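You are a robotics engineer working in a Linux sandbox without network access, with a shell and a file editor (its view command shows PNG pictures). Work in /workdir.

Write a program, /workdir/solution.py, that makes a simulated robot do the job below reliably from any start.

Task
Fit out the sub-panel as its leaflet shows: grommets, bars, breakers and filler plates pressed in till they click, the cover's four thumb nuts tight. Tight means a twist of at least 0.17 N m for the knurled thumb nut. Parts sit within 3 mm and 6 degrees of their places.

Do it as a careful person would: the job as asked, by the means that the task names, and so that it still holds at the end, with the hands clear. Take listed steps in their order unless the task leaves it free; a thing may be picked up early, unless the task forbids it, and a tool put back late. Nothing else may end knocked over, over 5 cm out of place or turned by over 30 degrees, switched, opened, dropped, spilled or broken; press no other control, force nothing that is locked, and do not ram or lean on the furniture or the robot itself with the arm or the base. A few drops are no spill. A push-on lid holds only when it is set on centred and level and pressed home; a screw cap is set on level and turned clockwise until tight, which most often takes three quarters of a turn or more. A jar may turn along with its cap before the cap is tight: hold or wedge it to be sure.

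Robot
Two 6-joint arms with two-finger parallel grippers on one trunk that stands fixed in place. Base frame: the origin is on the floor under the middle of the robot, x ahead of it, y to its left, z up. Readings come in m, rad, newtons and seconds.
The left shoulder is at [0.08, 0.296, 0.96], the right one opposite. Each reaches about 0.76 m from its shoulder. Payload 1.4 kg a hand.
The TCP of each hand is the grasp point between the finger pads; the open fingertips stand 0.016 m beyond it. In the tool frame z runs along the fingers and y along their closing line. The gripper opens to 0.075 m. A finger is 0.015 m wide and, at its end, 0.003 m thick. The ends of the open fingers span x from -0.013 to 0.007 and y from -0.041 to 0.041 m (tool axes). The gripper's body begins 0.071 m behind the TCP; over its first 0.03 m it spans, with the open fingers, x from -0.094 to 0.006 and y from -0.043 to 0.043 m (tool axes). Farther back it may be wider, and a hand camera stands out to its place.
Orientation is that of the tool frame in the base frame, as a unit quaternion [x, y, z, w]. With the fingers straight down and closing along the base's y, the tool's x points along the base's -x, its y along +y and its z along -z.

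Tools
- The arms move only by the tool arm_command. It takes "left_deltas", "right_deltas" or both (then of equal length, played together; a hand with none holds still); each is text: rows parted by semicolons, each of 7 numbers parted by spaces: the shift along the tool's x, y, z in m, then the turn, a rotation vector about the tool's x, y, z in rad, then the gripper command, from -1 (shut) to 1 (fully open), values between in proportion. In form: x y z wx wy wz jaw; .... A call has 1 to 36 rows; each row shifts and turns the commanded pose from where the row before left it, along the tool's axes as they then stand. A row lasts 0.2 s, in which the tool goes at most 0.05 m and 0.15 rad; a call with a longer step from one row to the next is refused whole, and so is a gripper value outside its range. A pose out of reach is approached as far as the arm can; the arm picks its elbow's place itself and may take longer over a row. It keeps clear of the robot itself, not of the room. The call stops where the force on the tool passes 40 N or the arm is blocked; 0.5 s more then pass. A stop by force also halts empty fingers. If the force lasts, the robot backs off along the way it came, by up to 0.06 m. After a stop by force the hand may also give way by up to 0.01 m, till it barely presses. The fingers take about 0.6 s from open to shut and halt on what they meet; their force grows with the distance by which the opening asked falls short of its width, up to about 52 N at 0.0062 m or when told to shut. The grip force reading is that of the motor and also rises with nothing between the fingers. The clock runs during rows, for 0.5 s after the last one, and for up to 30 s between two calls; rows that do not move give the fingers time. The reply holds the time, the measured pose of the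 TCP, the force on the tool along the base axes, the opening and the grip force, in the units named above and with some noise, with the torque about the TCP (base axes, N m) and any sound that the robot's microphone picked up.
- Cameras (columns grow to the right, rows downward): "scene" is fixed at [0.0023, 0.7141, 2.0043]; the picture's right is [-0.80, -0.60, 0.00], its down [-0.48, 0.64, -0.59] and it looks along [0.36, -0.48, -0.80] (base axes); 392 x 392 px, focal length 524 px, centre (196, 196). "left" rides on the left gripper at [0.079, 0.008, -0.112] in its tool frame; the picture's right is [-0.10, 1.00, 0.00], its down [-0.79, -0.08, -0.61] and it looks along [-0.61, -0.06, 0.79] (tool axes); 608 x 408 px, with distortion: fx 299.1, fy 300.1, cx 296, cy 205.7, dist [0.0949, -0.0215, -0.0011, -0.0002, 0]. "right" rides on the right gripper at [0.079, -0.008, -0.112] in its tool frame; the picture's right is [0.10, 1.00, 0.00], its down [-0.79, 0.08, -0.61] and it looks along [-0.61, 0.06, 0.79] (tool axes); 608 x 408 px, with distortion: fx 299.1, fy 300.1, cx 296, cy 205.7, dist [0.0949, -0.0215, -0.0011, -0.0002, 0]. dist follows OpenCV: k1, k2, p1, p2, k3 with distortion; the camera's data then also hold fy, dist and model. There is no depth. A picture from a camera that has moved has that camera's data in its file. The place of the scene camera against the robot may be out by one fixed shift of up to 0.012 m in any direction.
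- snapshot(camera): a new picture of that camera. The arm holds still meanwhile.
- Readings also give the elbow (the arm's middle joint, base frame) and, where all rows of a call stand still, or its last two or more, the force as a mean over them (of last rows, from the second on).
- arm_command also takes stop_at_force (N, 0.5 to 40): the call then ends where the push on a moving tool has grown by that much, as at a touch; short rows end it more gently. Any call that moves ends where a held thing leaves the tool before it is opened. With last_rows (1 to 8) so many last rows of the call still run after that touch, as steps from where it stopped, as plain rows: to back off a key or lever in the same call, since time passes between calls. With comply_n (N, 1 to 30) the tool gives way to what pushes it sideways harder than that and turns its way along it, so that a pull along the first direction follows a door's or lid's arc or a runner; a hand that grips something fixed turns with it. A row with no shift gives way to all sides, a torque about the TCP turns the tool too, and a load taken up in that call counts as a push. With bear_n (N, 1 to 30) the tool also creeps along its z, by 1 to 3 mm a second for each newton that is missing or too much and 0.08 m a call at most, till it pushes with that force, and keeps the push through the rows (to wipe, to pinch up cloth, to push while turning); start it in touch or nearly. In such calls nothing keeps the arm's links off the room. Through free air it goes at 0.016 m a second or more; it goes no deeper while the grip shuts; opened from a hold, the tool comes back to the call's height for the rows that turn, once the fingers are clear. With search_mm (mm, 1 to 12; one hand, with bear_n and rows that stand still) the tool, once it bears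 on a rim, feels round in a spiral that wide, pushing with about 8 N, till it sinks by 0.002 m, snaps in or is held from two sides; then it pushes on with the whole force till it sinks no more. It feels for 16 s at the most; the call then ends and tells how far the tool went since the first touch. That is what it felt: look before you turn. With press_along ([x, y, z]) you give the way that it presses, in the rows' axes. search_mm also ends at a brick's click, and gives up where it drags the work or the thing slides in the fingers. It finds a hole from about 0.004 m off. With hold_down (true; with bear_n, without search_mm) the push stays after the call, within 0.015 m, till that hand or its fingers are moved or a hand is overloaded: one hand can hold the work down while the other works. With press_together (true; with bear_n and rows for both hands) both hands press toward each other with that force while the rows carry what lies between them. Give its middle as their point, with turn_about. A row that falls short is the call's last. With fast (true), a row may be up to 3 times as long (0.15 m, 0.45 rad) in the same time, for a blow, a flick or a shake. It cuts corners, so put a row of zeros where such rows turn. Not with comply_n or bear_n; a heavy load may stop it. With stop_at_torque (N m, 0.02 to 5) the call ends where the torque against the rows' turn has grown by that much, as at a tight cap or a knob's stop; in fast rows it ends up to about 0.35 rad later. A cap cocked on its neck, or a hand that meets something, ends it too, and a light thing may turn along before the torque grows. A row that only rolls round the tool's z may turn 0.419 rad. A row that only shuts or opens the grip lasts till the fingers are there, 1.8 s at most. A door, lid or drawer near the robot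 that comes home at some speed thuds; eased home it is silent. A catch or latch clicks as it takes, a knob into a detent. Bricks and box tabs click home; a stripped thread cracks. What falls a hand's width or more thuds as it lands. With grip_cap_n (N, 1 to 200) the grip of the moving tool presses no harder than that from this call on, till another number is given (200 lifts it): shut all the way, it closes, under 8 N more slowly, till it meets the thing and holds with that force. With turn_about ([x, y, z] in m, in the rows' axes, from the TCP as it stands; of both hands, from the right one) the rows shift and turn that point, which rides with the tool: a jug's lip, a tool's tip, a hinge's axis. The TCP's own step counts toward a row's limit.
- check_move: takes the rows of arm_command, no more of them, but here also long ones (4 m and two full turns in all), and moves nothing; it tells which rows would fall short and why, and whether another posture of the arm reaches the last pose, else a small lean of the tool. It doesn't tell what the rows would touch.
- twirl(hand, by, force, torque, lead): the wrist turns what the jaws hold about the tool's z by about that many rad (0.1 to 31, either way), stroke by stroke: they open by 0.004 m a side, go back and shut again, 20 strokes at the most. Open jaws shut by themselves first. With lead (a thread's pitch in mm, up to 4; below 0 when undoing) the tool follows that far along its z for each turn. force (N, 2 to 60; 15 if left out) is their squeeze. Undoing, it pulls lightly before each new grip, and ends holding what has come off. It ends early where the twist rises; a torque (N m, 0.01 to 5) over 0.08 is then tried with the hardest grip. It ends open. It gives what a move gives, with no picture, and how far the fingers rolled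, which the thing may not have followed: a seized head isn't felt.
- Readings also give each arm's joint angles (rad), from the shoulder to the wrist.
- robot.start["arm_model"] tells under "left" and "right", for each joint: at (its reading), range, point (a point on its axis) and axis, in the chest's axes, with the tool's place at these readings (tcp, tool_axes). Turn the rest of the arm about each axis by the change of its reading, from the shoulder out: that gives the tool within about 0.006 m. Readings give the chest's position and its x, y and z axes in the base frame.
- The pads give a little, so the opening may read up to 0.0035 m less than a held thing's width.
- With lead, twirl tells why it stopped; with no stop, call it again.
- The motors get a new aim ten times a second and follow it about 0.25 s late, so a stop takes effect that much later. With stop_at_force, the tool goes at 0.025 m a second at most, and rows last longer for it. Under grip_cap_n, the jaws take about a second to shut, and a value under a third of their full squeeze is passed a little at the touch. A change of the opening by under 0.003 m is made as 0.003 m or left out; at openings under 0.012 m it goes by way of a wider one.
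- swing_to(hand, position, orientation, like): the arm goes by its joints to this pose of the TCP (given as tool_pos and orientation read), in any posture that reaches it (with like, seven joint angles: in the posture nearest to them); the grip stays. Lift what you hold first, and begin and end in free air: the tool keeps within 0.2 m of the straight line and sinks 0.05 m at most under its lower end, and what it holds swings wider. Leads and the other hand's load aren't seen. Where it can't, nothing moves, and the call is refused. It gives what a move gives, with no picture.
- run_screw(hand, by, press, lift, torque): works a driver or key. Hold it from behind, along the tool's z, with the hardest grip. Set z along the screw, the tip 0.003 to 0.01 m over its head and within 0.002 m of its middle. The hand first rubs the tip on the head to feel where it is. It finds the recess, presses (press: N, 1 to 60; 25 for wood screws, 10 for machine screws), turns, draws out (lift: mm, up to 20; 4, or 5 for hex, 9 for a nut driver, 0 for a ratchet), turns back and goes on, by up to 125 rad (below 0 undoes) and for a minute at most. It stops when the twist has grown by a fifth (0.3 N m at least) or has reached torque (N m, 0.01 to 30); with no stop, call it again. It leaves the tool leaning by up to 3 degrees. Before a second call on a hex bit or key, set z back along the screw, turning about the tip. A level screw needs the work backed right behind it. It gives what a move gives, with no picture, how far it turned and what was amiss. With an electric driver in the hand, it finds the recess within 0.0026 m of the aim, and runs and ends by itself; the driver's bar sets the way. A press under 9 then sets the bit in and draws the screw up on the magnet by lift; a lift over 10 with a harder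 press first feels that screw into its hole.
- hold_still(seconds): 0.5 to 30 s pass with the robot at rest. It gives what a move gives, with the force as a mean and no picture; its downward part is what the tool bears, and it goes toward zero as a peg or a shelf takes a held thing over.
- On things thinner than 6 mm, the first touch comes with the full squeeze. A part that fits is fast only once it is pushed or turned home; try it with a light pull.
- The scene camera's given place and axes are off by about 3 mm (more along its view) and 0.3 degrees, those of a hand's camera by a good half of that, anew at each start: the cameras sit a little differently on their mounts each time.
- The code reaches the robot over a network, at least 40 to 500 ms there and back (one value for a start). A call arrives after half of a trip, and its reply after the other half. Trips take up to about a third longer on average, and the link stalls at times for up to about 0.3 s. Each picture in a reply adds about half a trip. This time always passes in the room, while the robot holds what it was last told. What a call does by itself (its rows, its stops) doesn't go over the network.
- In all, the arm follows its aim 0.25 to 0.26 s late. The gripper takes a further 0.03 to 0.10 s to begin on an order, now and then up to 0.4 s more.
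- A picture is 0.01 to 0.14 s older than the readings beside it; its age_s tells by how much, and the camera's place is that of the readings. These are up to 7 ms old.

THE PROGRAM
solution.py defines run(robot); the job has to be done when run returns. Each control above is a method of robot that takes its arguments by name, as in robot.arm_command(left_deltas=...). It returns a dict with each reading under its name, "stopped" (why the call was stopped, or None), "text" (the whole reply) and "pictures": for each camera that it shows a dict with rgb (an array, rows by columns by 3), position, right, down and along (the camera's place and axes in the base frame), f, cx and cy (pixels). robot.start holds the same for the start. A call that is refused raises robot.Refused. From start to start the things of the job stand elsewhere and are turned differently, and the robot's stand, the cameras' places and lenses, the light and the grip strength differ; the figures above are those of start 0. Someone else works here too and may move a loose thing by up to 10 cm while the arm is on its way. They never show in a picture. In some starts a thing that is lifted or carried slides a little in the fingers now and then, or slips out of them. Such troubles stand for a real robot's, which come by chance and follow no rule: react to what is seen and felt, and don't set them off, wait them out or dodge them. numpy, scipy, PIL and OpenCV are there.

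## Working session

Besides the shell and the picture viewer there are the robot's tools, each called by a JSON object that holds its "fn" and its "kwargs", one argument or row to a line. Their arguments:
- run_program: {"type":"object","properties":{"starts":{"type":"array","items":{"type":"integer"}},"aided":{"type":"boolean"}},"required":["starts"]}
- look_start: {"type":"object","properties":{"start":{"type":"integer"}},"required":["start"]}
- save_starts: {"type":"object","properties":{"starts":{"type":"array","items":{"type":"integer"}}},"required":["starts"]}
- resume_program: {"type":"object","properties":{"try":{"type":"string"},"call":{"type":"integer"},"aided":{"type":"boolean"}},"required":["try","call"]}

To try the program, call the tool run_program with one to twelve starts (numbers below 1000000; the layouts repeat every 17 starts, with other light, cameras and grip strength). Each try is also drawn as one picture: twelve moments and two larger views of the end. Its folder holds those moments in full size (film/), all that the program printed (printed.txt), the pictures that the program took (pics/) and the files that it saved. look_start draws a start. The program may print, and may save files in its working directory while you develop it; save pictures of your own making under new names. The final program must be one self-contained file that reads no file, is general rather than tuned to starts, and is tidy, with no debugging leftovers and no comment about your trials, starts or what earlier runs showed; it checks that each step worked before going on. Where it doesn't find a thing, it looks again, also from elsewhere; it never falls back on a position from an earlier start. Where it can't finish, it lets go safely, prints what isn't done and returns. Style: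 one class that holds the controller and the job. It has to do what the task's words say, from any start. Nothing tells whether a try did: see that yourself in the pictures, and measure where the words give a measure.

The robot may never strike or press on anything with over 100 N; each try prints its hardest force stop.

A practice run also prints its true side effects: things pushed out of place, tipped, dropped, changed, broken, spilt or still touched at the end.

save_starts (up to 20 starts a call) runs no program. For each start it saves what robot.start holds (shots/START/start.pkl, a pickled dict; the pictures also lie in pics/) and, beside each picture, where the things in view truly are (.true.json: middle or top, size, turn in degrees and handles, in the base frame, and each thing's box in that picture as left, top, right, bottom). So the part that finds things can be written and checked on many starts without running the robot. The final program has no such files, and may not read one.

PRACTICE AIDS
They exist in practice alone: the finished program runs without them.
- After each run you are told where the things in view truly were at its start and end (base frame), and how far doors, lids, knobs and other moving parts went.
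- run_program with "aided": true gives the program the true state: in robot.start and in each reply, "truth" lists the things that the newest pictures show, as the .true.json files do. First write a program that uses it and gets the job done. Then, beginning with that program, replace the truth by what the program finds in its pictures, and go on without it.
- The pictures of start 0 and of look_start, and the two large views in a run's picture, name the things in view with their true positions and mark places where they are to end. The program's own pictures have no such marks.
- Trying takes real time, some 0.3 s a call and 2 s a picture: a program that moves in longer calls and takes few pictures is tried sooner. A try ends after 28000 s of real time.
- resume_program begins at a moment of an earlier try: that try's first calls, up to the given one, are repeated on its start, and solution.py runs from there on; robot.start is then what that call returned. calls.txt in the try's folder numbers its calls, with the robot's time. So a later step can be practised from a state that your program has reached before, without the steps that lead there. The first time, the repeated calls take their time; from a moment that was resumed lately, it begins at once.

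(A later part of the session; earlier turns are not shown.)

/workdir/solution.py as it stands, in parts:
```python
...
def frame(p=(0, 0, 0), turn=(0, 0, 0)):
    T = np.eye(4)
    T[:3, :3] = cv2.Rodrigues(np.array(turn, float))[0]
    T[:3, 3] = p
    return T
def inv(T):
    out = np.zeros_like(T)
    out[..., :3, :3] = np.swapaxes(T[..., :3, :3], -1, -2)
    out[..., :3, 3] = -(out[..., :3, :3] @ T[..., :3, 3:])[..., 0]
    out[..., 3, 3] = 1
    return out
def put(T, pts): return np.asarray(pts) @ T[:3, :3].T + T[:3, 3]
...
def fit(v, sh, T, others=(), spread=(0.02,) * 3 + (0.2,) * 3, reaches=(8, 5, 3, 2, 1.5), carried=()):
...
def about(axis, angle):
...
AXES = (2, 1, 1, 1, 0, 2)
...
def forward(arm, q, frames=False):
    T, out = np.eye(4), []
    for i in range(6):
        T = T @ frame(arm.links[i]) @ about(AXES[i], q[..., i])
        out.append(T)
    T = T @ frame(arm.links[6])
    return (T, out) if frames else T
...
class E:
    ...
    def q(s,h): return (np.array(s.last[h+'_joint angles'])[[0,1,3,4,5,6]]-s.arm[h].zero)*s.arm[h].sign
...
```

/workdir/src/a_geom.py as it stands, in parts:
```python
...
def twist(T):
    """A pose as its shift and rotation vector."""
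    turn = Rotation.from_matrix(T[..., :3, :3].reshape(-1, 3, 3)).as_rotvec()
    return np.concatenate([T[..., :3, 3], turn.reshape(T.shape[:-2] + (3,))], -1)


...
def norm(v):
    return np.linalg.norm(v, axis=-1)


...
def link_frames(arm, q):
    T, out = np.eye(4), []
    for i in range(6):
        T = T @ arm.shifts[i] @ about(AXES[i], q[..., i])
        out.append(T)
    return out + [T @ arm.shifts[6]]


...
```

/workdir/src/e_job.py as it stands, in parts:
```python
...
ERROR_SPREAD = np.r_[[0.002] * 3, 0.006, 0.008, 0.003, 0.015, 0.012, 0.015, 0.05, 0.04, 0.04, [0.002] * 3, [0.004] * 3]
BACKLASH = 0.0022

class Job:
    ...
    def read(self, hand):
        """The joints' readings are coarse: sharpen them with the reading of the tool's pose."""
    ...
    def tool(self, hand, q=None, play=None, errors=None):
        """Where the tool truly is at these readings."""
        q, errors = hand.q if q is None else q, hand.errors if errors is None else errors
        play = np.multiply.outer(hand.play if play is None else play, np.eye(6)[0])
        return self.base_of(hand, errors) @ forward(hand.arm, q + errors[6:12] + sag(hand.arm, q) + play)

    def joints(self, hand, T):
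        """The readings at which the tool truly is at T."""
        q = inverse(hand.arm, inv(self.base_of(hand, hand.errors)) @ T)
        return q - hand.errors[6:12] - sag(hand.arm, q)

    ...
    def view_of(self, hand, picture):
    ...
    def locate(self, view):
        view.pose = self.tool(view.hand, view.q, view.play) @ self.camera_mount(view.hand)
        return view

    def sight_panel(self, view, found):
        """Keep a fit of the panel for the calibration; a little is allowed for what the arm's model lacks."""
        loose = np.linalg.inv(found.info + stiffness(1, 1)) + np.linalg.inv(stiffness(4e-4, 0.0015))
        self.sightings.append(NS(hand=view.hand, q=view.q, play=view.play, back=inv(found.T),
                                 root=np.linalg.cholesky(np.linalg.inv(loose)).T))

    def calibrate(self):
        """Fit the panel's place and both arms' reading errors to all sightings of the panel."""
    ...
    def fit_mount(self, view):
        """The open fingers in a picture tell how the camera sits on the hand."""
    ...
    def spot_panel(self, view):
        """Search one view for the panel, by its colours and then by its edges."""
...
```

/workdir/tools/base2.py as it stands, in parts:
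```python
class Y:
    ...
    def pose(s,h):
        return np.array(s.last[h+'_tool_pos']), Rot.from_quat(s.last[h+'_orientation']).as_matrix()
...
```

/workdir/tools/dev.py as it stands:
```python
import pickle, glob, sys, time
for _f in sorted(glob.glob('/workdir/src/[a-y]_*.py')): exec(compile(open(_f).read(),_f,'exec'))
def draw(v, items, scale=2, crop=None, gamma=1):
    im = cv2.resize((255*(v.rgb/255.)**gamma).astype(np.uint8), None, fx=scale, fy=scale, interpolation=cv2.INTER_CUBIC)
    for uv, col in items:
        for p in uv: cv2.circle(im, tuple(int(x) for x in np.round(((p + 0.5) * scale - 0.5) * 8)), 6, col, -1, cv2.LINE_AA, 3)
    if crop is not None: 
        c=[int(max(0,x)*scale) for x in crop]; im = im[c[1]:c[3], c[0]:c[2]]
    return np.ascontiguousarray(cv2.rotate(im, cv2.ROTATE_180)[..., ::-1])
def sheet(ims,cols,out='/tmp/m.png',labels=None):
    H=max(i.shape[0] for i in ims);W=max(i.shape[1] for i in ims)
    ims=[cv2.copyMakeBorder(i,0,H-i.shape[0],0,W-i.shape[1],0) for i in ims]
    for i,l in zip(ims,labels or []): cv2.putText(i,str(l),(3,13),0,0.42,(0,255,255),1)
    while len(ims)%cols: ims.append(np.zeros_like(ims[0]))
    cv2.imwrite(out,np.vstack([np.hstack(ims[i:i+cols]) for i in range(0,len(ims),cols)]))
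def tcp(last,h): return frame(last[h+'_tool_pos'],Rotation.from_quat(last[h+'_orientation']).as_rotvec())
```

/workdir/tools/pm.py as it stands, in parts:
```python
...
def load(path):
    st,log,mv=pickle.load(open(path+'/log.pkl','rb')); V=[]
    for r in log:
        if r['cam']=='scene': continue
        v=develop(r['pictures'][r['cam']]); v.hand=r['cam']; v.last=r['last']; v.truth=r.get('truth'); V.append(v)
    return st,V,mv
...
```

View /tmp/m.png

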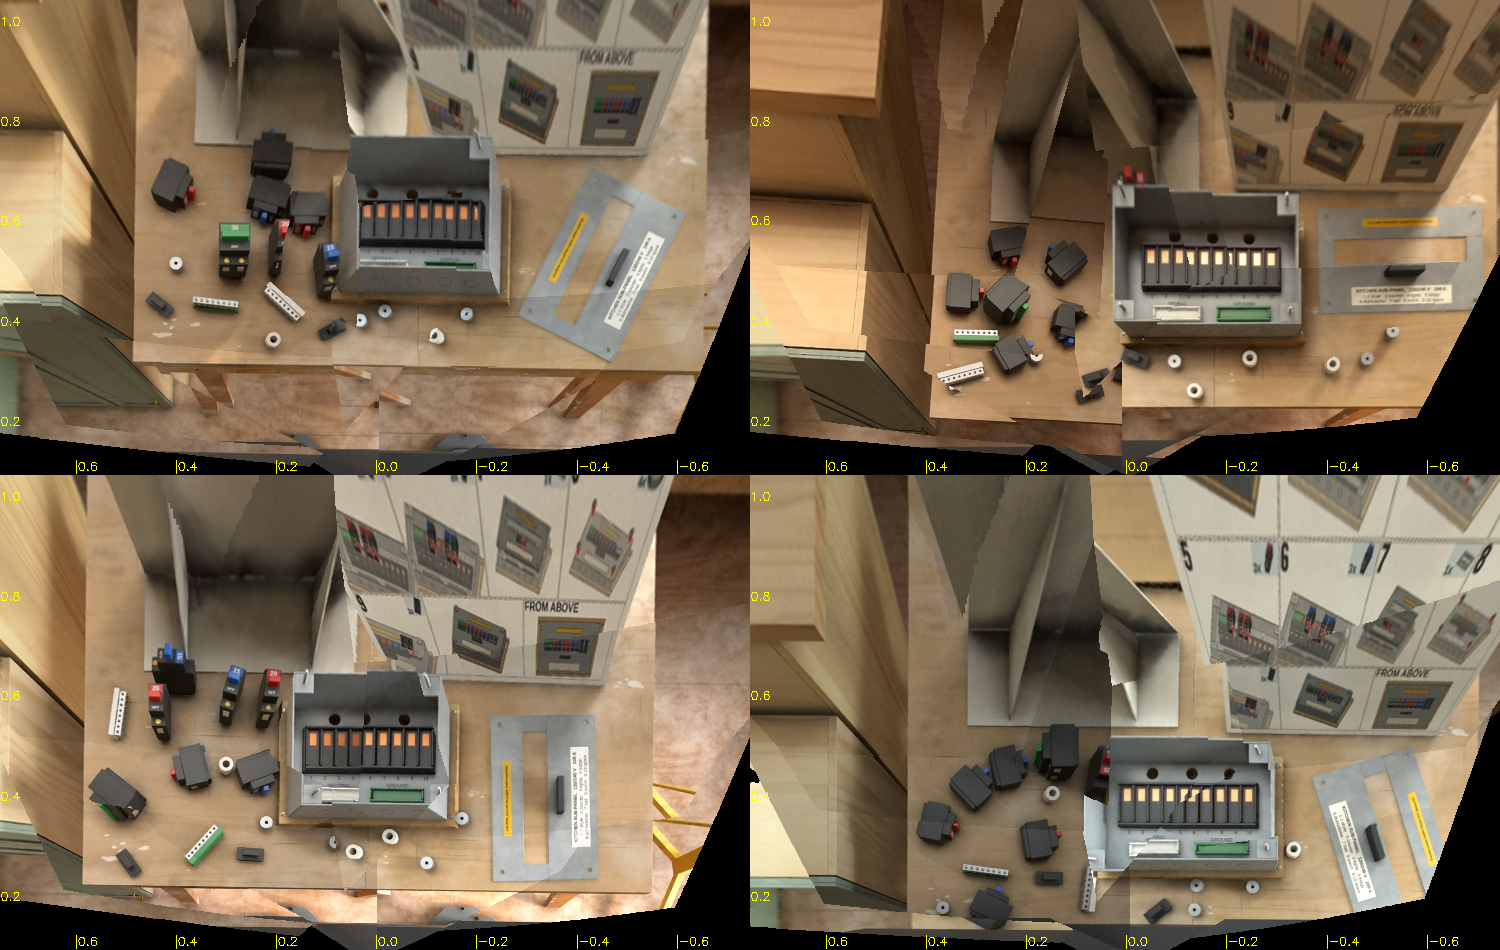

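```bash
cd /workdir
cat > tools/build.py <<'E'
import glob,sys,re
src=''.join(open(f).read() for f in sorted(glob.glob('/workdir/src/[a-y]_*.py')))
if __name__=='__main__':
    tail=open(sys.argv[1]).read() if len(sys.argv)>1 else ''
    open('/workdir/solution.py','w').write(src+'\n'+open('/workdir/tools/dbg.py').read()+'\n'+tail)
E
python3 - <<'E'
s=open('/workdir/tools/dev.py').read()
s=s.replace("for _f in sorted(glob.glob('/workdir/src/[a-y]_*.py')): exec(compile(open(_f).read(),_f,'exec'))","import build,os\nopen('/tmp/all.py','w').write(build.src); exec(compile(build.src,'/tmp/all.py','exec'))\nnp.set_printoptions(suppress=True,linewidth=200)\ndef log(*a):\n    if os.environ.get('V'): print(*a)")
open('/workdir/tools/dev.py','w').write(s)
E
cat > tools/dbg.py <<'E'
import pickle as _pickle, time as _time
np.set_printoptions(suppress=True,linewidth=200)
_out=None; _rec=None; _n=[0,0.0]
def log(*a):
    global _out
    _out=_out or open('log.txt','w'); print('[%d %.0f]'%tuple(_n),*a,file=_out,flush=True)
class Recorder:
    def __init__(s,robot):
        s.r=robot; s.Refused=robot.Refused; s.start=robot.start; s.f=open('rec.pkl','wb'); s.keep('start',{},robot.start)
    def keep(s,name,k,r):
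        _pickle.dump((name,k,{a:({c:{x:y for x,y in p.items() if x!='rgb'} for c,p in b.items()} if a=='pictures' else b) for a,b in r.items()}),s.f); s.f.flush()
        _n[1]=r.get('time',_n[1])
    def __getattr__(s,name):
        def call(**k):
            r=getattr(s.r,name)(**k); _n[0]+=1; s.keep(name,k,r); return r
        return call
E
cat > src/f_motion.py <<'E'

    # ------------------------------------------------------------ moving

    def send(self, hand, path, **options):
        """Command a list of postures, one a row; gives why the arm stopped, if it did."""
        for i in range(0, len(path), 36):
            poses = forward(hand.arm, np.vstack([hand.aim, path[i:i + 36]]))
            rows = np.c_[twist(inv(poses[:-1]) @ poses[1:]), np.full(len(poses) - 1, hand.jaw)]
            text = ';'.join(' '.join(f'{v:.6f}' for v in row) for row in rows)
            self.reading = self.robot.arm_command(**{hand.name + '_deltas': text}, **options)
            for each in self.hands:
                self.read(each)
            hand.aim = hand.q.copy() if self.reading['stopped'] else np.array(path[i:i + 36][-1])
            if self.reading['stopped']:
                log('stopped:', self.reading['stopped'])  #dbg
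                return self.reading['stopped']
        return None

    def glide(self, hand, postures, step=0.04, **options):
        """Go through these postures, easing in and out."""
        knots = np.vstack([hand.aim, postures])
        fine = np.vstack([np.linspace(a, b, 12, endpoint=False) for a, b in zip(knots, knots[1:])] + [knots[-1]])
        poses = forward(hand.arm, fine)
        moves = twist(inv(poses[:-1]) @ poses[1:])
        rows = np.r_[0, np.cumsum(np.maximum(norm(moves[:, :3]) / step, norm(moves[:, 3:]) / min(0.13, 5 * step)) + 1e-9)]
        count = int(np.ceil(rows[-1])) + (2 if rows[-1] > 1 else 0)
        pace = np.minimum(np.minimum(np.arange(count), np.arange(count)[::-1]) + 0.7, 2.2)
        times = np.cumsum(pace) / pace.sum() * rows[-1]
        return self.send(hand, np.array([np.interp(times, rows, column) for column in fine.T]).T, **options)

    def set_jaw(self, hand, width, **options):
        hand.jaw = float(np.clip(2 * width / FULL_OPENING - 1, -1, 1))
        return self.send(hand, [hand.aim], **options)

    def snapshot(self, hand):
        return self.view_of(hand, self.robot.snapshot(camera=hand.name)['pictures'][hand.name])

    def rates(self, hand, q, point=(0, 0, 0)):
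        """Shift of a point of the tool, and its turn, per turn of each joint (base axes)."""
        F = link_frames(hand.arm, q)
        axes = np.array([F[j][:3, AXES[j]] for j in range(6)])
        return np.c_[np.cross(axes, put(F[6], point) - np.array([T[:3, 3] for T in F[:6]])), axes].T
E
sed -i 's/^BACKLASH = 0.0022/BACKLASH = 0.0022\nFULL_OPENING = 0.075/' src/e_job.py
cat > tools/x1.py <<'E'
DOWN=np.diag([-1.,1,-1,1])
def leaning(p,az,tilt,roll=0): return frame(p)@about(2,np.radians(az))@about(1,-np.radians(tilt))@DOWN@about(2,np.radians(roll))
def polar(h,az,r,z,tilt,roll=0):
    a=np.radians(az)*h.side
    return leaning([0.06+r*np.cos(a),0.3*h.side+r*np.sin(a),z],az*h.side,tilt,roll)
def quick_survey(J):
    V=[]
    for h in J.hands:
        J.fit_mount(J.view_of(h,J.reading['pictures'][h.name]) if 'pictures' in J.reading and h.name in J.reading['pictures'] else J.snapshot(h))
    for h in J.hands: h.jaw=-1; J.glide(h,[J.joints(h,polar(h,0,.16,1.0,0))])
    for h in J.hands:
        for p in [(0,.16,1.0,0),(0,.30,1.02,10),(5,.36,1.04,25),(-20,.34,1.04,25),(-22,.2,1.0,3)]:
            J.glide(h,[J.joints(h,polar(h,*p))]); V.append(J.snapshot(h))
        J.glide(h,[J.joints(h,polar(h,0,.16,1.0,0))])
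    for v in V:
        f=J.spot_panel(v)
        if f:
            if J.panel is None: J.panel=v.pose@f.T
            J.sight_panel(v,f)
    J.calibrate(); J.sightings=[]
    for v in V:
        J.locate(v); f=fit(v,PANEL,inv(v.pose)@J.panel)
        if f and f.score>0.45 and f.count>250: J.sight_panel(v,f)
    J.calibrate(); [J.locate(v) for v in V]
    return V
E
cat > /tmp/x.py <<'E'
def run(robot):
    J=Job(Recorder(robot)); quick_survey(J); h=J.hands[1]; tip=np.array([0.0066,0,0.015])
    def at(z,tilt,x): return leaning([0,0,0],0,tilt)
    for tilt,x in((40,0.40),(10,0.36)):
        R=leaning([0,0,0],0,tilt); P=lambda z: frame(np.array([x,-0.24,0.74+z])-R[:3,:3]@tip)@R
        J.glide(h,[J.joints(h,P(0.15))]); J.glide(h,[J.joints(h,P(z)) for z in(0.1,0.05,0.02)])
        def rep(tag):
            T=J.tool(h); tau=J.rates(h,h.q).T@np.r_[h.force,h.moment]
            log(tag,'tip',((put(T,tip)-(x,-0.24,0.74))*1000).round(1),'e',((h.aim-h.q)*1000).round(1),'F',h.force,'M',h.moment,'tau',tau.round(2))
        for z in list(np.arange(0.015,-0.0301,-0.005))+list(np.arange(-0.02,0.021,0.01)):
            J.send(h,[J.joints(h,P(z))]*3); rep('z %.0f'%(z*1000))
        J.glide(h,[J.joints(h,P(0.15))])
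E
cat tools/x1.py /tmp/x.py > /tmp/xx.py; python3 tools/build.py /tmp/xx.py
```

```text
(no output)
```

{"fn": "run_program", "kwargs": {
  "starts": [0]
}}

```text
start 0: the program ran to its end; ended at 88 s after 60 calls; force stops 3, the hardest at 62 N; side effects: none; picture: runs/012_start0/film.png
truly, at the start (base frame, m): panel cover middle [0.537, -0.443, 0.751], turned -25.0 degrees; cable grommet middle [0.719, 0.04, 0.75], turned -68.0 degrees; cable grommet middle [0.372, 0.213, 0.75], turned 136.0 degrees; cable grommet middle [0.385, -0.12, 0.75], turned 62.0 degrees; neutral bar middle [0.448, 0.191, 0.748], turned -132.0 degrees; ground bar middle [0.44, 0.324, 0.751], turned -96.0 degrees; twenty amp breaker middle [0.617, 0.151, 0.752], turned 1.0 degrees; fifteen amp breaker middle [0.733, 0.221, 0.752], turned 177.0 degrees; fifteen amp breaker middle [0.639, 0.229, 0.752], turned -16.0 degrees; twenty amp breaker middle [0.664, 0.404, 0.752], turned 66.0 degrees; fifteen amp breaker middle [0.499, 0.117, 0.777], turned -83.0 degrees; twenty amp breaker middle [0.54, 0.21, 0.777], turned -90.0 degrees; thirty amp breaker middle [0.532, 0.294, 0.777], turned -89.0 degrees; knurled thumb nut middle [0.429, -0.179, 0.747], turned 51.0 degrees; knurled thumb nut middle [0.413, 0.03, 0.747], turned -26.0 degrees; knurled thumb nut middle [0.432, -0.018, 0.747], turned 163.0 degrees
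truly, at the end (base frame, m): panel cover middle [0.537, -0.443, 0.751], turned -25.0 degrees; cable grommet middle [0.719, 0.04, 0.75], turned -68.0 degrees; cable grommet middle [0.372, 0.213, 0.75], turned 136.0 degrees; cable grommet middle [0.385, -0.12, 0.75], turned 62.0 degrees; neutral bar middle [0.448, 0.191, 0.748], turned -132.0 degrees; ground bar middle [0.44, 0.324, 0.751], turned -96.0 degrees; twenty amp breaker middle [0.617, 0.151, 0.752], turned 1.0 degrees; fifteen amp breaker middle [0.733, 0.221, 0.752], turned 177.0 degrees; fifteen amp breaker middle [0.639, 0.229, 0.752], turned -16.0 degrees; twenty amp breaker middle [0.664, 0.404, 0.752], turned 66.0 degrees; twenty amp breaker middle [0.54, 0.21, 0.777], turned -90.0 degrees; thirty amp breaker middle [0.532, 0.294, 0.777], turned -89.0 degrees; knurled thumb nut middle [0.429, -0.179, 0.747], turned 51.0 degrees; knurled thumb nut middle [0.413, 0.03, 0.747], turned -26.0 degrees; knurled thumb nut middle [0.432, -0.018, 0.747], turned 163.0 degrees; knurled thumb nut middle [0.518, 0.402, 0.747], turned 35.0 degrees
```

```bash
cd /workdir && cat runs/012_start0/log.txt
```

```text
[27 40] z 15 tip [ 1.1 -0.2 17.9] e [ 0.9 11.4  0.8 -6.3  3.8  1.4] F [ 0.7 -0.7  1.8] M [-0.03  0.04  0.02] tau [-0.28 -0.66 -0.63 -0.3   0.15 -0.06]
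[28 41] z 10 tip [ 1.6 -0.  12.5] e [ 0.8  8.4  2.3 -4.4  4.   1.5] F [-0.5 -0.6  3.2] M [0.01 0.01 0.04] tau [-0.14 -0.98 -0.53 -0.3   0.08 -0.04]
[29 43] z 5 tip [ 1.7 -0.1  7.2] e [ 0.3  6.7  2.7 -3.5  2.6  1.5] F [ 0.4 -0.5  1. ] M [0.03 0.03 0.03] tau [-0.18 -0.37 -0.34 -0.17  0.06 -0.02]
[30 44] z -0 tip [1.7 0.3 2.4] e [-0.8  7.7  3.6 -5.9  2.3  0.2] F [ 1.  -1.   1.4] M [-0.03  0.05  0.05] tau [-0.38 -0.56 -0.6  -0.28  0.19 -0.1 ]
[31 45] z -5 tip [1.7 0.2 0.9] e [ -0.2  24.5   1.1 -17.4   2.1   0.3] F [-3.7 -1.   8.9] M [-0.05  0.22  0.06] tau [-0.03 -2.09 -0.22 -0.2   0.09 -0.1 ]
[32 47] z -10 tip [1.8 0.1 0.2] e [ -2.   44.5  -4.8 -25.   -1.6   0.4] F [-7.6 -1.9 15.1] M [-0.07  0.29  0.03] tau [-0.09 -3.37  0.14 -0.18  0.21 -0.12]
[33 48] z -15 tip [ 1.7  0.1 -0.5] e [ -2.1  66.   -5.9 -45.4  -2.3   0.5] F [-12.4  -1.2  24. ] M [-0.05  0.4   0.03] tau [ 0.51 -5.45  0.12 -0.39  0.02 -0.05]
[34 50] z -20 tip [ 1.6 -0.5 -1.5] e [ -3.7  85.6 -10.5 -57.3  -8.1   2.5] F [-15.8  -2.3  31.9] M [-0.07  0.52  0.01] tau [ 0.34 -7.32 -0.01 -0.65  0.21 -0.09]
[35 51] stopped: stopped in row 2 (right hand): the force on the tool passed its limit at 47 N (the readings are from after the stop); the commanded pose is now the measured one
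[35 51] z -25 tip [ 0.8 -1.2  1.1] e [0. 0. 0. 0. 0. 0.] F [-2.1  0.1  3.8] M [-0.07  0.08 -0.03] tau [ 0.16 -0.82  0.07 -0.02  0.03 -0.02]
[36 52] stopped: stopped in row 2 (right hand): the force on the tool passed its limit at 62 N (the readings are from after the stop); the commanded pose is now the measured one
[36 52] z -30 tip [-1.6 -2.3  1.4] e [0. 0. 0. 0. 0. 0.] F [-4.2  0.1  6.3] M [-0.04  0.12 -0.06] tau [ 0.27 -1.23  0.41  0.08 -0.01  0.03]
[37 53] stopped: stopped in row 3 (right hand): the force on the tool passed its limit at 48 N (the readings are from after the stop); the commanded pose is now the measured one
[37 53] z -20 tip [-2.1 -2.4  1.5] e [0. 0. 0. 0. 0. 0.] F [-0.7  0.1  2. ] M [-0.02  0.09  0.01] tau [ 0.09 -0.46 -0.09 -0.05 -0.02 -0.01]
[38 54] z -10 tip [-2.4 -0.9 -0.4] e [ -5.7  48.4 -23.8  -9.  -16.2   3.5] F [-14.9  -1.8  23.4] M [-0.04  0.32 -0.01] tau [ 0.41 -4.72  1.36  0.13  0.12 -0.06]
[39 56] z 0 tip [-2.5 -0.9  0.9] e [ -6.    7.3 -19.7  22.7 -16.6   2.9] F [-8.3 -0.6  9.9] M [-0.06  0.09  0.  ] tau [ 0.37 -1.68  1.35  0.42  0.   -0.06]
[40 57] z 10 tip [-2.6 -0.7  3. ] e [ -2.9 -27.5  -8.3  31.7  -9.    2.7] F [-0.2  0.1 -1.4] M [-0.03 -0.04  0.01] tau [ 0.06  0.48  0.37  0.19 -0.02 -0.03]
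[41 59] z 20 tip [-2.5 -0.6 13.1] e [ -2.  -26.3  -9.9  32.9  -7.    1.2] F [-0.1  0.8 -2. ] M [0.01 0.   0.  ] tau [ 0.29  0.66  0.46  0.24 -0.16  0.04]
[45 66] z 15 tip [ 2.5 -0.4 15.7] e [ 3.3  3.5 -1.4 10.3  3.1  5.3] F [0.4 0.7 1.2] M [0.01 0.04 0.  ] tau [ 0.2  -0.44 -0.42 -0.11 -0.12  0.04]
[46 68] z 10 tip [ 2.7 -0.3 10.6] e [ 2.9  2.8 -1.2 11.5  3.4  5.3] F [ 0.  -1.   0.5] M [-0.02  0.01  0.  ] tau [-0.33 -0.11 -0.    0.05  0.18 -0.05]
[47 69] z 5 tip [ 2.7 -0.4  5.3] e [ 2.2  1.5 -0.4 10.7  3.3  5.4] F [ 0.  -0.1  0.2] M [-0.04  0.02 -0.04] tau [-0.07 -0.03 -0.    0.03  0.06  0.03]
[48 70] z -0 tip [ 3.2 -0.3  0.9] e [2.1 2.6 1.2 9.1 3.  3.8] F [-0.6 -0.3  0.7] M [-0.05  0.04 -0.02] tau [-0.08 -0.04  0.2   0.19  0.07 -0.  ]
[49 72] z -5 tip [ 3.2 -0.4 -0.1] e [ 3.4 15.9  2.  -3.8  3.5  5.8] F [-3.2 -0.4  6.1] M [-0.02 -0.58 -0.07] tau [ 0.03 -1.84 -0.32  0.11  0.07  0.04]
[50 73] z -10 tip [ 3.3 -0.3 -0.5] e [  3.8  31.1   3.1 -18.7   3.2   4.3] F [-4.6  0.   9.1] M [-0.06 -0.92 -0.06] tau [ 0.27 -2.85 -0.64  0.04  0.04  0.03]
[51 74] z -15 tip [ 3.6 -0.6 -1.1] e [  2.4  45.5   4.4 -32.9   1.3   4.3] F [-7.8 -0.7 13.7] M [-0.14 -1.42 -0.1 ] tau [ 0.22 -4.11 -0.56  0.27  0.2   0.01]
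[52 76] z -20 tip [ 3.7 -0.9 -1.9] e [  2.7  59.3   5.9 -48.1  -0.5   4.5] F [-9.3 -0.2 18.3] M [-0.13 -1.82 -0.1 ] tau [ 0.49 -5.67 -1.2   0.12  0.12  0.03]
[53 77] z -25 tip [ 4.  -0.8 -2.5] e [  2.4  73.3   7.9 -63.8  -1.4   2.6] F [-11.2  -1.6  21.2] M [-0.15 -2.15 -0.12] tau [ 0.15 -6.47 -1.13  0.26  0.35 -0.03]
[54 79] z -30 tip [ 3.7 -0.8 -3.2] e [  2.4  87.7   8.4 -79.7  -1.4   1.1] F [-12.   -1.4  25.2] M [-0.11 -1.69 -0.16] tau [ 0.23 -7.12 -1.08  0.82  0.15  0.05]
[55 80] z -20 tip [ 3.7 -0.8 -2.2] e [  0.9  57.8   6.4 -47.9  -3.7   0.3] F [-8.1 -1.5 18.5] M [-0.08 -1.7  -0.14] tau [-0.06 -5.8  -1.52  0.    0.31  0.03]
[56 81] z -10 tip [ 3.8 -0.7 -1.1] e [  1.7  29.5   2.4 -14.6  -3.4   0.1] F [-5.5  0.3 10.6] M [-0.14 -1.18 -0.1 ] tau [ 0.39 -3.39 -0.8  -0.03  0.09  0.06]
[57 83] z 0 tip [ 3.6 -0.7  0.1] e [ 1.4  1.8 -2.  16.4 -3.5 -0.2] F [-1.8  0.1  3.9] M [-0.14 -0.41 -0.01] tau [ 0.15 -1.25 -0.35 -0.02  0.12 -0.03]
[58 84] z 10 tip [-2.4 -1.9  2.2] e [  1.1 -22.1  -8.1  22.6  -3.8  -0.3] F [ 1.4 -0.2 -1.6] M [-0.06 -0.01 -0.04] tau [-0.2   0.23 -0.28 -0.3   0.16  0.02]
[59 86] z 20 tip [-3.7 -1.7 12.3] e [  1.4 -18.8 -13.2  22.9  -2.3  -0.5] F [ 0.1  0.6 -1.1] M [-0.06 -0.02 -0.02] tau [ 0.17  0.29  0.11 -0.05 -0.02  0.03]
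```

```bash
cd /workdir/tools && cat >> dev.py <<'E'
def records(run,pics=False):
    out=[]; f=open(f'/workdir/runs/{run}/rec.pkl','rb')
    while True:
        try: out.append(pickle.load(f))
        except (EOFError,pickle.UnpicklingError): break
    if pics:
        for i,r in enumerate(out):
            for c,p in r[2].get('pictures',{}).items(): p['rgb']=cv2.imread(f'/workdir/runs/{run}/pics/{i:03d}_{c}.png')[...,::-1]
    return out
E
python3 - <<'E'
from dev import *
R=records('012_start0',True); J=Job(NS(start=R[0][2])); h=J.hands[1]; print(h.arm.links.round(4)); print(h.arm.limits.round(2))
for i in range(28,42):
    J.reading=R[i][2]; J.read(h); F=link_frames(h.arm,h.q); print(i,(h.q*1000).round(0),'pitch',(h.q[1:4].sum()*1000).round(0),[(F[j][:3,3]-F[6][:3,3])[[0,2]].round(3) for j in(1,2,3)])
print(R[34][2]['text']); print(R[34][1])
E
```

```text
[ WARN:0@0.508] global loadsave.cpp:275 findDecoder imread_('/workdir/runs/012_start0/pics/004_left.png'): can't open/read file: check file path/integrity
Traceback (most recent call last):
  File "<stdin>", line 2, in <module>
  File "/workdir/tools/dev.py", line 28, in records
    for c,p in r[2].get('pictures',{}).items(): p['rgb']=cv2.imread(f'/workdir/runs/{run}/pics/{i:03d}_{c}.png')[...,::-1]
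                                                         ~~~~~~~~~~~~~~~~~~~~~~~~~~~~~~~~~~~~~~~~~~~~~~~~~~~~~~~^^^^^^^^^^
TypeError: 'NoneType' object is not subscriptable
```

```bash
cd /workdir/tools && ls ../runs/012_start0/pics | grep png | tr '\n' ' '; head -8 ../runs/012_start0/calls.txt; python3 - <<'E'
s=open('dev.py').read()
s=s[:s.index('    if pics:')]+'''    if pics:
        files={c:sorted(glob.glob(f'/workdir/runs/{run}/pics/*_{c}.png'),key=lambda f:int(f.split('/')[-1].split('_')[0])) for c in('left','right','scene')}
        for i,r in enumerate(out):
            for c,p in r[2].get('pictures',{}).items():
                p['file']=files[c].pop(0)
                if pics==True or i==0: load(p)
    return out
def load(p):
    if 'rgb' not in p: p['rgb']=cv2.imread(p['file'])[...,::-1]
    return p
'''
open('dev.py','w').write(s)
E
python3 - <<'E'
from dev import *
R=records('012_start0',True); J=Job(NS(start=R[0][2])); h=J.hands[1]; print(h.arm.links.round(4)); print(h.arm.limits.round(2).T)
for i in range(28,42):
    J.reading=R[i][2]; J.read(h); F=link_frames(h.arm,h.q); print(i,(h.q*1000).round(0),'pitch',(h.q[1:4].sum()*1000).round(0),*[(F[6][:3,3]-F[j][:3,3])[[0,2]].round(3) for j in(1,2,3)])
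print(R[34][2]['text'][330:]); print(R[34][1])
E
```

```text
000_left.png 000_right.png 000_scene.png 005_left.png 007_left.png 009_left.png 012_left.png 014_left.png 018_right.png 020_right.png 022_right.png 025_right.png 027_right.png 1 1.8 s arm_command
2 4.4 s arm_command
3 5.4 s arm_command
4 5.6 s snapshot
5 7.8 s arm_command
6 8.1 s snapshot
7 10.0 s arm_command
8 10.3 s snapshot
[[ 0.06   -0.3     0.9191]
 [ 0.02    0.0001  0.0409]
 [ 0.      0.      0.264 ]
 [-0.0601 -0.      0.245 ]
 [ 0.0001 -0.      0.0741]
 [-0.      0.      0.    ]
 [ 0.044  -0.      0.1662]]
[[-2.58 -1.54  0.03 -1.54 -1.54 -2.06]
 [ 3.02  2.06  3.05  1.54  1.54  2.06]]
28 [ 237.  358. 2548. -529.  132.  202.] pitch 2377.0 [ 0.337 -0.18 ] [ 0.247 -0.427] [ 0.134 -0.203]
29 [ 238.  384. 2550. -555.  134.  202.] pitch 2378.0 [ 0.337 -0.186] [ 0.241 -0.43 ] [ 0.134 -0.203]
30 [ 239.  407. 2550. -578.  134.  204.] pitch 2378.0 [ 0.337 -0.191] [ 0.235 -0.433] [ 0.134 -0.203]
31 [ 239.  414. 2553. -592.  135.  204.] pitch 2375.0 [ 0.337 -0.192] [ 0.233 -0.434] [ 0.135 -0.203]
32 [ 241.  419. 2559. -609.  138.  204.] pitch 2369.0 [ 0.337 -0.193] [ 0.232 -0.434] [ 0.136 -0.202]
33 [ 241.  422. 2560. -613.  139.  204.] pitch 2369.0 [ 0.337 -0.193] [ 0.231 -0.434] [ 0.136 -0.202]
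34 [ 243.  428. 2564. -625.  145.  202.] pitch 2366.0 [ 0.336 -0.195] [ 0.23  -0.435] [ 0.137 -0.201]
35 [ 249.  415. 2571. -623.  159.  202.] pitch 2362.0 [ 0.335 -0.192] [ 0.232 -0.433] [ 0.138 -0.201]
36 [ 249.  408. 2578. -621.  162.  201.] pitch 2365.0 [ 0.333 -0.192] [ 0.232 -0.434] [ 0.137 -0.201]
37 [ 249.  406. 2578. -616.  163.  201.] pitch 2368.0 [ 0.333 -0.192] [ 0.232 -0.434] [ 0.137 -0.202]
38 [ 245.  415. 2578. -625.  153.  201.] pitch 2368.0 [ 0.333 -0.194] [ 0.229 -0.435] [ 0.137 -0.202]
39 [ 244.  407. 2573. -607.  153.  201.] pitch 2373.0 [ 0.333 -0.192] [ 0.231 -0.435] [ 0.136 -0.202]
40 [ 241.  394. 2559. -565.  145.  201.] pitch 2388.0 [ 0.333 -0.19 ] [ 0.234 -0.434] [ 0.133 -0.204]
41 [ 239.  346. 2556. -515.  143.  202.] pitch 2387.0 [ 0.333 -0.18 ] [ 0.246 -0.428] [ 0.133 -0.204]
16]
right_tool_pos: [0.4158, -0.2276, 0.7655]
right_orientation: [0.009, 0.924, 0.018, 0.383]
right_force: [-15.8, -2.3, 31.9]
right_mean force: [-17.25, -2.53, 31.98]
right_moment: [-0.07, 0.52, 0.01]
right_width: 0.0
right_grip_force: 40.1
right_joint angles: [0.243, 0.428, 0.0, 2.564, -0.625, 1.716, 0.202]
right_elbow: [0.1858, -0.2691, 1.2001]
right joints allow a turn about the tool's z of: [1.92, -2.269]
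chest position: [-0.0008, -0.0, 0.96]
chest axes: [[1.0, 0.0, 0.0008], [0.0, 1.0, -0.0002], [-0.0008, 0.0002, 1.0]]
{'right_deltas': '0.003555 -0.000150 0.003708 -0.000013 0.000005 0.000013 -1.000000;0.000000 0.000000 0.000000 0.000000 0.000000 0.000000 -1.000000;0.000000 0.000000 0.000000 0.000000 0.000000 0.000000 -1.000000'}
```

```bash
cd /workdir && cat > /tmp/x.py <<'E'
def run(robot):
    J=Job(Recorder(robot)); quick_survey(J); h=J.hands[1]; tip=np.array([0.0066,0,0.015])
    def rep(tag,q0):
        F=np.array(J.reading.get('right_mean force',h.force)); tau=J.rates(h,h.q).T@np.r_[F,h.moment]
        log(tag,'dq',((h.q-q0)*1000).round(0),'e',((h.aim-h.q)*1000).round(0),'F',F.round(1),'M',h.moment,'tau',tau.round(2))
    p=put(J.panel,np.array([0.1639,-0.03,0.058])); h.jaw=-0.3
    for z in(0.12,0.06,0.03,0): J.glide(h,[J.joints(h,leaning(p+(0,0,z),0,30))])
    J.snapshot(h); J.set_jaw(h,0); log(h.width); q0=h.q.copy(); a0=h.aim.copy(); rep('0',q0)
    for j,d in enumerate((.04,.04,.04,.12,.12,.12)):
        for k in (1,-1,0):
            J.send(h,[(h.aim+a0+k*d*np.eye(6)[j])/2,a0+k*d*np.eye(6)[j]]+[a0+k*d*np.eye(6)[j]]*4); rep(f'j{j} {k}',q0)
    J.set_jaw(h,0.025); J.glide(h,[J.joints(h,leaning(p+(0,0,0.12),0,30))]); h.jaw=-1
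    R=leaning([0,0,0],0,40); x=0.39; P=lambda z: frame(np.array([x,-0.24,0.74+z])-R[:3,:3]@tip)@R
    J.glide(h,[J.joints(h,P(0.2))]); J.glide(h,[J.joints(h,P(z)) for z in(0.1,0.05,0.02)]); J.glide(h,[J.joints(h,P(-0.004))]); q0=h.q.copy(); a0=h.aim.copy(); rep('touch',q0)
    K=np.array([80,80,80,10,10,10.])
    for f in(5,10,15,20,25,10,0):
        a=a0+J.rates(h,q0,tip).T@np.array([0,0,-f,0,0,0])/K; J.glide(h,[a]); J.send(h,[h.aim]*3); rep(f'f {f}',q0)
    J.glide(h,[J.joints(h,P(0.15))])
E
cat tools/x1.py /tmp/x.py > /tmp/xx.py; python3 tools/build.py /tmp/xx.py
```

```text
(no output)
```

{"fn": "run_program", "kwargs": {
  "starts": [0]
}}

```text
start 0: the program ran to its end; ended at 106 s after 68 calls; force stops 0; side effects: none; picture: runs/013_start0/film.png
truly, at the start (base frame, m): panel cover middle [0.537, -0.443, 0.751], turned -25.0 degrees; cable grommet middle [0.719, 0.04, 0.75], turned -68.0 degrees; cable grommet middle [0.372, 0.213, 0.75], turned 136.0 degrees; cable grommet middle [0.385, -0.12, 0.75], turned 62.0 degrees; neutral bar middle [0.448, 0.191, 0.748], turned -132.0 degrees; ground bar middle [0.44, 0.324, 0.751], turned -96.0 degrees; twenty amp breaker middle [0.617, 0.151, 0.752], turned 1.0 degrees; fifteen amp breaker middle [0.733, 0.221, 0.752], turned 177.0 degrees; fifteen amp breaker middle [0.639, 0.229, 0.752], turned -16.0 degrees; twenty amp breaker middle [0.664, 0.404, 0.752], turned 66.0 degrees; fifteen amp breaker middle [0.499, 0.117, 0.777], turned -83.0 degrees; twenty amp breaker middle [0.54, 0.21, 0.777], turned -90.0 degrees; thirty amp breaker middle [0.532, 0.294, 0.777], turned -89.0 degrees; knurled thumb nut middle [0.429, -0.179, 0.747], turned 51.0 degrees; knurled thumb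 nut middle [0.413, 0.03, 0.747], turned -26.0 degrees; knurled thumb nut middle [0.432, -0.018, 0.747], turned 163.0 degrees
truly, at the end (base frame, m): panel cover middle [0.537, -0.443, 0.751], turned -25.0 degrees; cable grommet middle [0.719, 0.04, 0.75], turned -68.0 degrees; cable grommet middle [0.372, 0.213, 0.75], turned 136.0 degrees; cable grommet middle [0.385, -0.12, 0.75], turned 62.0 degrees; neutral bar middle [0.448, 0.191, 0.748], turned -132.0 degrees; ground bar middle [0.44, 0.324, 0.751], turned -96.0 degrees; twenty amp breaker middle [0.617, 0.151, 0.752], turned 1.0 degrees; fifteen amp breaker middle [0.733, 0.221, 0.752], turned 177.0 degrees; fifteen amp breaker middle [0.639, 0.229, 0.752], turned -16.0 degrees; twenty amp breaker middle [0.664, 0.404, 0.752], turned 66.0 degrees; twenty amp breaker middle [0.54, 0.21, 0.777], turned -90.0 degrees; thirty amp breaker middle [0.532, 0.294, 0.777], turned -89.0 degrees; knurled thumb nut middle [0.429, -0.179, 0.747], turned 51.0 degrees; knurled thumb nut middle [0.413, 0.03, 0.747], turned -26.0 degrees; knurled thumb nut middle [0.432, -0.018, 0.747], turned 163.0 degrees; knurled thumb nut middle [0.518, 0.402, 0.747], turned 35.0 degrees
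```

```bash
cd /workdir && cat runs/013_start0/log.txt
```

```text
[30 42] 0.0031
[30 42] 0 dq [0. 0. 0. 0. 0. 0.] e [ -1.  10.   3.  -3.  -5. -12.] F [-0.6  0.6  0.3] M [-0.39  0.13 -0.36] tau [-0.03  0.12  0.28  0.27  0.4   0.1 ]
[31 44] j0 1 dq [11.  1. -1. -0. 12.  5.] e [ 27.   9.   4.  -3. -17. -17.] F [ 1.8 -4.   1.8] M [ 0.4   0.53 -0.11] tau [-2.17 -0.56 -0.55  0.01  0.38  0.15]
[32 46] j0 -1 dq [-8. -0.  1. -1.  0.  0.] e [-34.  10.   2.  -2.  -6. -12.] F [-2.1  5.2  1.1] M [-0.67 -0.3  -0.37] tau [ 2.28 -0.55 -0.05  0.01 -0.11  0.15]
[33 48] j0 0 dq [ 1. -0. -0. -0.  5.  3.] e [ -2.  10.   3.  -3. -11. -15.] F [0.4 0.9 2.1] M [-0.29  0.28 -0.25] tau [ 0.17 -0.73 -0.52 -0.    0.21  0.09]
[34 50] j1 1 dq [ 0.  5. -1. -1.  5.  3.] e [ -2.  45.   4.  -2. -10. -15.] F [-7.9  0.1  6.6] M [-0.18 -0.58 -0.25] tau [ 0.28 -2.65  0.05  0.54  0.2   0.1 ]
[35 52] j1 -1 dq [ 2. -2. -3.  4.  7.  3.] e [ -3. -28.   6.  -7. -12. -15.] F [ 5.8  1.5 -2.3] M [-0.22  0.57 -0.28] tau [ 0.11  0.92 -0.71 -0.5   0.13  0.18]
[36 54] j1 0 dq [1. 0. 0. 0. 7. 3.] e [ -2.  10.   3.  -3. -12. -15.] F [-0.6  0.5  0.7] M [-0.22  0.44 -0.26] tau [0.01 0.19 0.41 0.51 0.19 0.12]
[37 56] j2 1 dq [  1.  -2.   9. -12.   7.   3.] e [ -3.  12.  34.   9. -13. -15.] F [4.8 1.5 6.2] M [-0.26  0.72 -0.22] tau [ 0.24 -2.83 -2.97 -0.98  0.12  0.12]
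[38 58] j2 -1 dq [  1.   4. -10.  11.   9.   3.] e [ -3.   6. -27. -14. -14. -15.] F [-8.  -0.3 -2.9] M [-0.03 -0.79 -0.17] tau [0.14 1.6  2.89 1.29 0.1  0.09]
[39 60] j2 0 dq [ -0.   5. -10.  11.   7.   5.] e [ -1.   5.  13. -14. -13. -17.] F [1.6 1.  3.2] M [-0.18  0.34 -0.22] tau [ 0.18 -1.38 -1.26 -0.34  0.11  0.13]
[40 62] j3 1 dq [  2.   5. -10.  18.   7.   5.] e [ -3.   5.  13.  99. -12. -16.] F [2.4 0.9 0.3] M [-0.09 -0.19 -0.19] tau [ 0.09 -0.62 -1.13 -0.77  0.1   0.15]
[41 64] j3 -1 dq [ 2.  2. -2. -3.  9.  3.] e [  -3.    8.    6. -120.  -15.  -15.] F [-4.2  0.3  7.6] M [-0.13  0.01 -0.2 ] tau [ 0.17 -3.04 -1.    0.17  0.12  0.11]
[42 66] j3 0 dq [ 1.  1. -1. -0.  9.  3.] e [ -3.   9.   4.  -3. -14. -15.] F [-1.1  0.9  2.3] M [-0.14 -0.05 -0.24] tau [ 0.27 -1.01 -0.44 -0.04  0.09  0.16]
[43 68] j4 1 dq [ 3.  1. -1.  2. 26.  5.] e [ -5.   9.   4.  -5.  89. -17.] F [0.4 0.3 1.7] M [0.62 0.37 0.25] tau [ 0.37 -0.56 -0.41  0.02 -0.72  0.16]
[44 70] j4 -1 dq [ -3.  -0.  -1.  -0. -26.  -4.] e [   2.   10.    4.   -3. -100.   -7.] F [-1.1  0.1  2.5] M [-0.67 -0.28 -0.51] tau [-0.37 -1.25 -0.63 -0.2   0.82  0.04]
[45 72] j4 0 dq [-1. -0. -0. -0.  3.  3.] e [ -1.  10.   3.  -3.  -8. -14.] F [2.1 1.8 2.2] M [-0.35  0.46 -0.36] tau [ 0.39 -0.83 -1.01 -0.24  0.19  0.19]
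[46 74] j5 1 dq [ 0.  1. -1. -0.  7. 17.] e [ -2.   9.   4.  -3. -12.  91.] F [-0.8 -0.8  1.5] M [-0.48  0.03  0.64] tau [ 0.31 -0.49 -0.08  0.14  0.15 -0.83]
[47 76] j5 -1 dq [  0.   1.  -1.  -0.   2. -23.] e [  -1.    9.    4.   -3.   -7. -108.] F [-1.1  2.5  1.4] M [ 0.13  0.15 -1.06] tau [ 0.21 -0.4  -0.03  0.17  0.05  1.06]
[48 78] j5 0 dq [ 0.  1. -0. -0.  5.  2.] e [ -2.   9.   4.  -3. -10. -13.] F [-2.5  0.3  1.4] M [-0.27 -0.15 -0.33] tau [-0.04 -0.47  0.26  0.28  0.33  0.13]
[53 86] touch dq [0. 0. 0. 0. 0. 0.] e [  3.  22.   2. -18.  10.   7.] F [-4.9 -1.4 12. ] M [-0.02  0.16  0.06] tau [-0.07 -2.86 -0.41 -0.42  0.13 -0.09]
[55 88] f 5 dq [ 4.  2.  3. -3.  7.  5.] e [-1. 42. 14. 54. -2.  1.] F [-1.7 -0.2  9.8] M [0.   0.09 0.01] tau [ 0.05 -2.82 -1.41 -0.87  0.06  0.  ]
[57 91] f 10 dq [ 4.  7.  3. -3.  6.  7.] e [ -1.  58.  29. 125.  -6.  -2.] F [-2.7 -0.7 14.3] M [-0.05  0.06  0.02] tau [-0.02 -4.12 -1.97 -1.26  0.18 -0.05]
[59 93] f 15 dq [6. 9. 4. 4. 2. 7.] e [ -3.  77.  43. 188.  -7.  -3.] F [-1.5 -0.2 17.7] M [ 0.03 -0.01  0.  ] tau [ 0.05 -5.57 -3.39 -2.05  0.13  0.05]
[61 96] f 20 dq [ 5. 15.  5. 13. -1.  9.] e [ -2.  92.  57. 250. -10.  -6.] F [-1.8  0.1 23.3] M [ 0.   -0.01  0.01] tau [ 0.19 -7.25 -4.38 -2.63  0.14  0.04]
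[63 98] f 25 dq [ 6. 15.  7.  9.  0.  9.] e [ -3. 114.  69. 324. -15.  -7.] F [-0.9  0.6 22.4] M [0.   0.   0.01] tau [ 0.27 -7.15 -4.63 -2.73  0.08  0.06]
[65 101] f 10 dq [  3.   3.   9. -15.   7.   5.] e [ -0.  62.  23. 137.  -8.   0.] F [-1.4 -0.2  9.3] M [-0.04  0.09  0.03] tau [ 0.05 -2.72 -1.41 -0.87  0.08 -0.04]
[67 104] f 0 dq [  2.  -3.   3. -78.  11.   2.] e [ 1. 26. -1. 59. -1.  5.] F [-0.2 -0.2 -0.6] M [-0.03  0.    0.01] tau [-0.04  0.25  0.26  0.14  0.03 -0.04]
```

```bash
cd /workdir/tools && python3 - <<'E'
from dev import *
R=records('013_start0')
for i in range(54,69):
    r=R[i][2]; t=r['text']; print(i,r['time'],len(R[i][1]['right_deltas'].split(';')),r['stopped'],[l for l in t.split('\n') if not l.startswith(('time','left_','right_','chest'))], r['right_force'],r['right_joint angles'])
print(R[62][2].keys())
E
```

```text
54 86.8 1 None ["right joints allow a turn about the tool's z of: [1.92, -2.443]"] [-2.7, -1.4, 10.1] [0.25, 0.394, 0.0, 2.595, -0.609, 1.71, 0.209]
55 88.2 3 None ["right joints allow a turn about the tool's z of: [1.92, -2.443]"] [-1.8, -0.5, 9.1] [0.248, 0.394, 0.0, 2.595, -0.609, 1.71, 0.209]
56 89.2 1 None ["right joints allow a turn about the tool's z of: [1.92, -2.443]"] [-2.8, 0.5, 14.7] [0.248, 0.4, 0.0, 2.595, -0.607, 1.709, 0.211]
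57 90.6 3 None ["right joints allow a turn about the tool's z of: [1.92, -2.443]"] [-3.0, 0.8, 14.1] [0.248, 0.4, 0.0, 2.595, -0.609, 1.709, 0.211]
58 91.8 1 None ["right joints allow a turn about the tool's z of: [1.92, -2.443]"] [-1.9, 0.3, 18.1] [0.25, 0.401, 0.0, 2.595, -0.602, 1.705, 0.211]
59 93.2 3 None ["right joints allow a turn about the tool's z of: [1.92, -2.443]"] [-2.3, -0.5, 18.3] [0.25, 0.401, 0.0, 2.595, -0.602, 1.705, 0.211]
60 94.1 1 None ["right joints allow a turn about the tool's z of: [1.92, -2.443]"] [-1.4, 0.5, 24.3] [0.248, 0.407, 0.0, 2.597, -0.593, 1.702, 0.213]
61 95.5 3 None ["right joints allow a turn about the tool's z of: [1.92, -2.443]"] [-2.4, 0.3, 23.8] [0.248, 0.408, 0.0, 2.597, -0.593, 1.703, 0.213]
62 96.5 1 None ["right hand out of reach, approached as far as the arm can: row 1 (row 1: the arm would meet the robot's body; short by 0.029 m and 0.105 rad)", "right joints allow a turn about the tool's z of: [0.0, -2.443]"] [-0.4, 1.2, 22.5] [0.25, 0.407, 0.0, 2.599, -0.597, 1.703, 0.213]
63 97.9 3 None ["right joints allow a turn about the tool's z of: [0.0, -2.443]"] [-1.7, 0.9, 22.5] [0.25, 0.407, 0.0, 2.599, -0.597, 1.703, 0.213]
64 99.7 5 None ["right joints allow a turn about the tool's z of: [1.92, -2.443]"] [-1.3, 0.0, 9.1] [0.248, 0.396, 0.0, 2.601, -0.62, 1.71, 0.209]
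65 101.1 3 None ["right joints allow a turn about the tool's z of: [1.92, -2.443]"] [-1.7, 0.2, 9.5] [0.248, 0.396, 0.0, 2.601, -0.621, 1.71, 0.209]
66 102.7 4 None ["right joints allow a turn about the tool's z of: [1.92, -2.269]"] [0.5, -0.1, -1.8] [0.246, 0.389, 0.0, 2.595, -0.684, 1.714, 0.206]
67 104.0 3 None ["right joints allow a turn about the tool's z of: [1.92, -2.269]"] [-0.4, -0.7, -0.8] [0.246, 0.389, 0.0, 2.595, -0.684, 1.714, 0.206]
68 106.2 7 None ["right joints allow a turn about the tool's z of: [1.92, -2.269]"] [-1.1, 0.0, -1.7] [0.241, -0.204, 0.0, 2.393, 0.105, 1.71, 0.204]
dict_keys(['stopped', 'text', 'time', 'left_tool_pos', 'left_orientation', 'left_force', 'left_moment', 'left_width', 'left_grip_force', 'left_joint angles', 'left_elbow', 'right_tool_pos', 'right_orientation', 'right_force', 'right_moment', 'right_width', 'right_grip_force', 'right_joint angles', 'right_elbow', 'right hand out of reach, approached as far as the arm can', "right joints allow a turn about the tool's z of", 'chest position', 'chest axes', 'pictures'])
```

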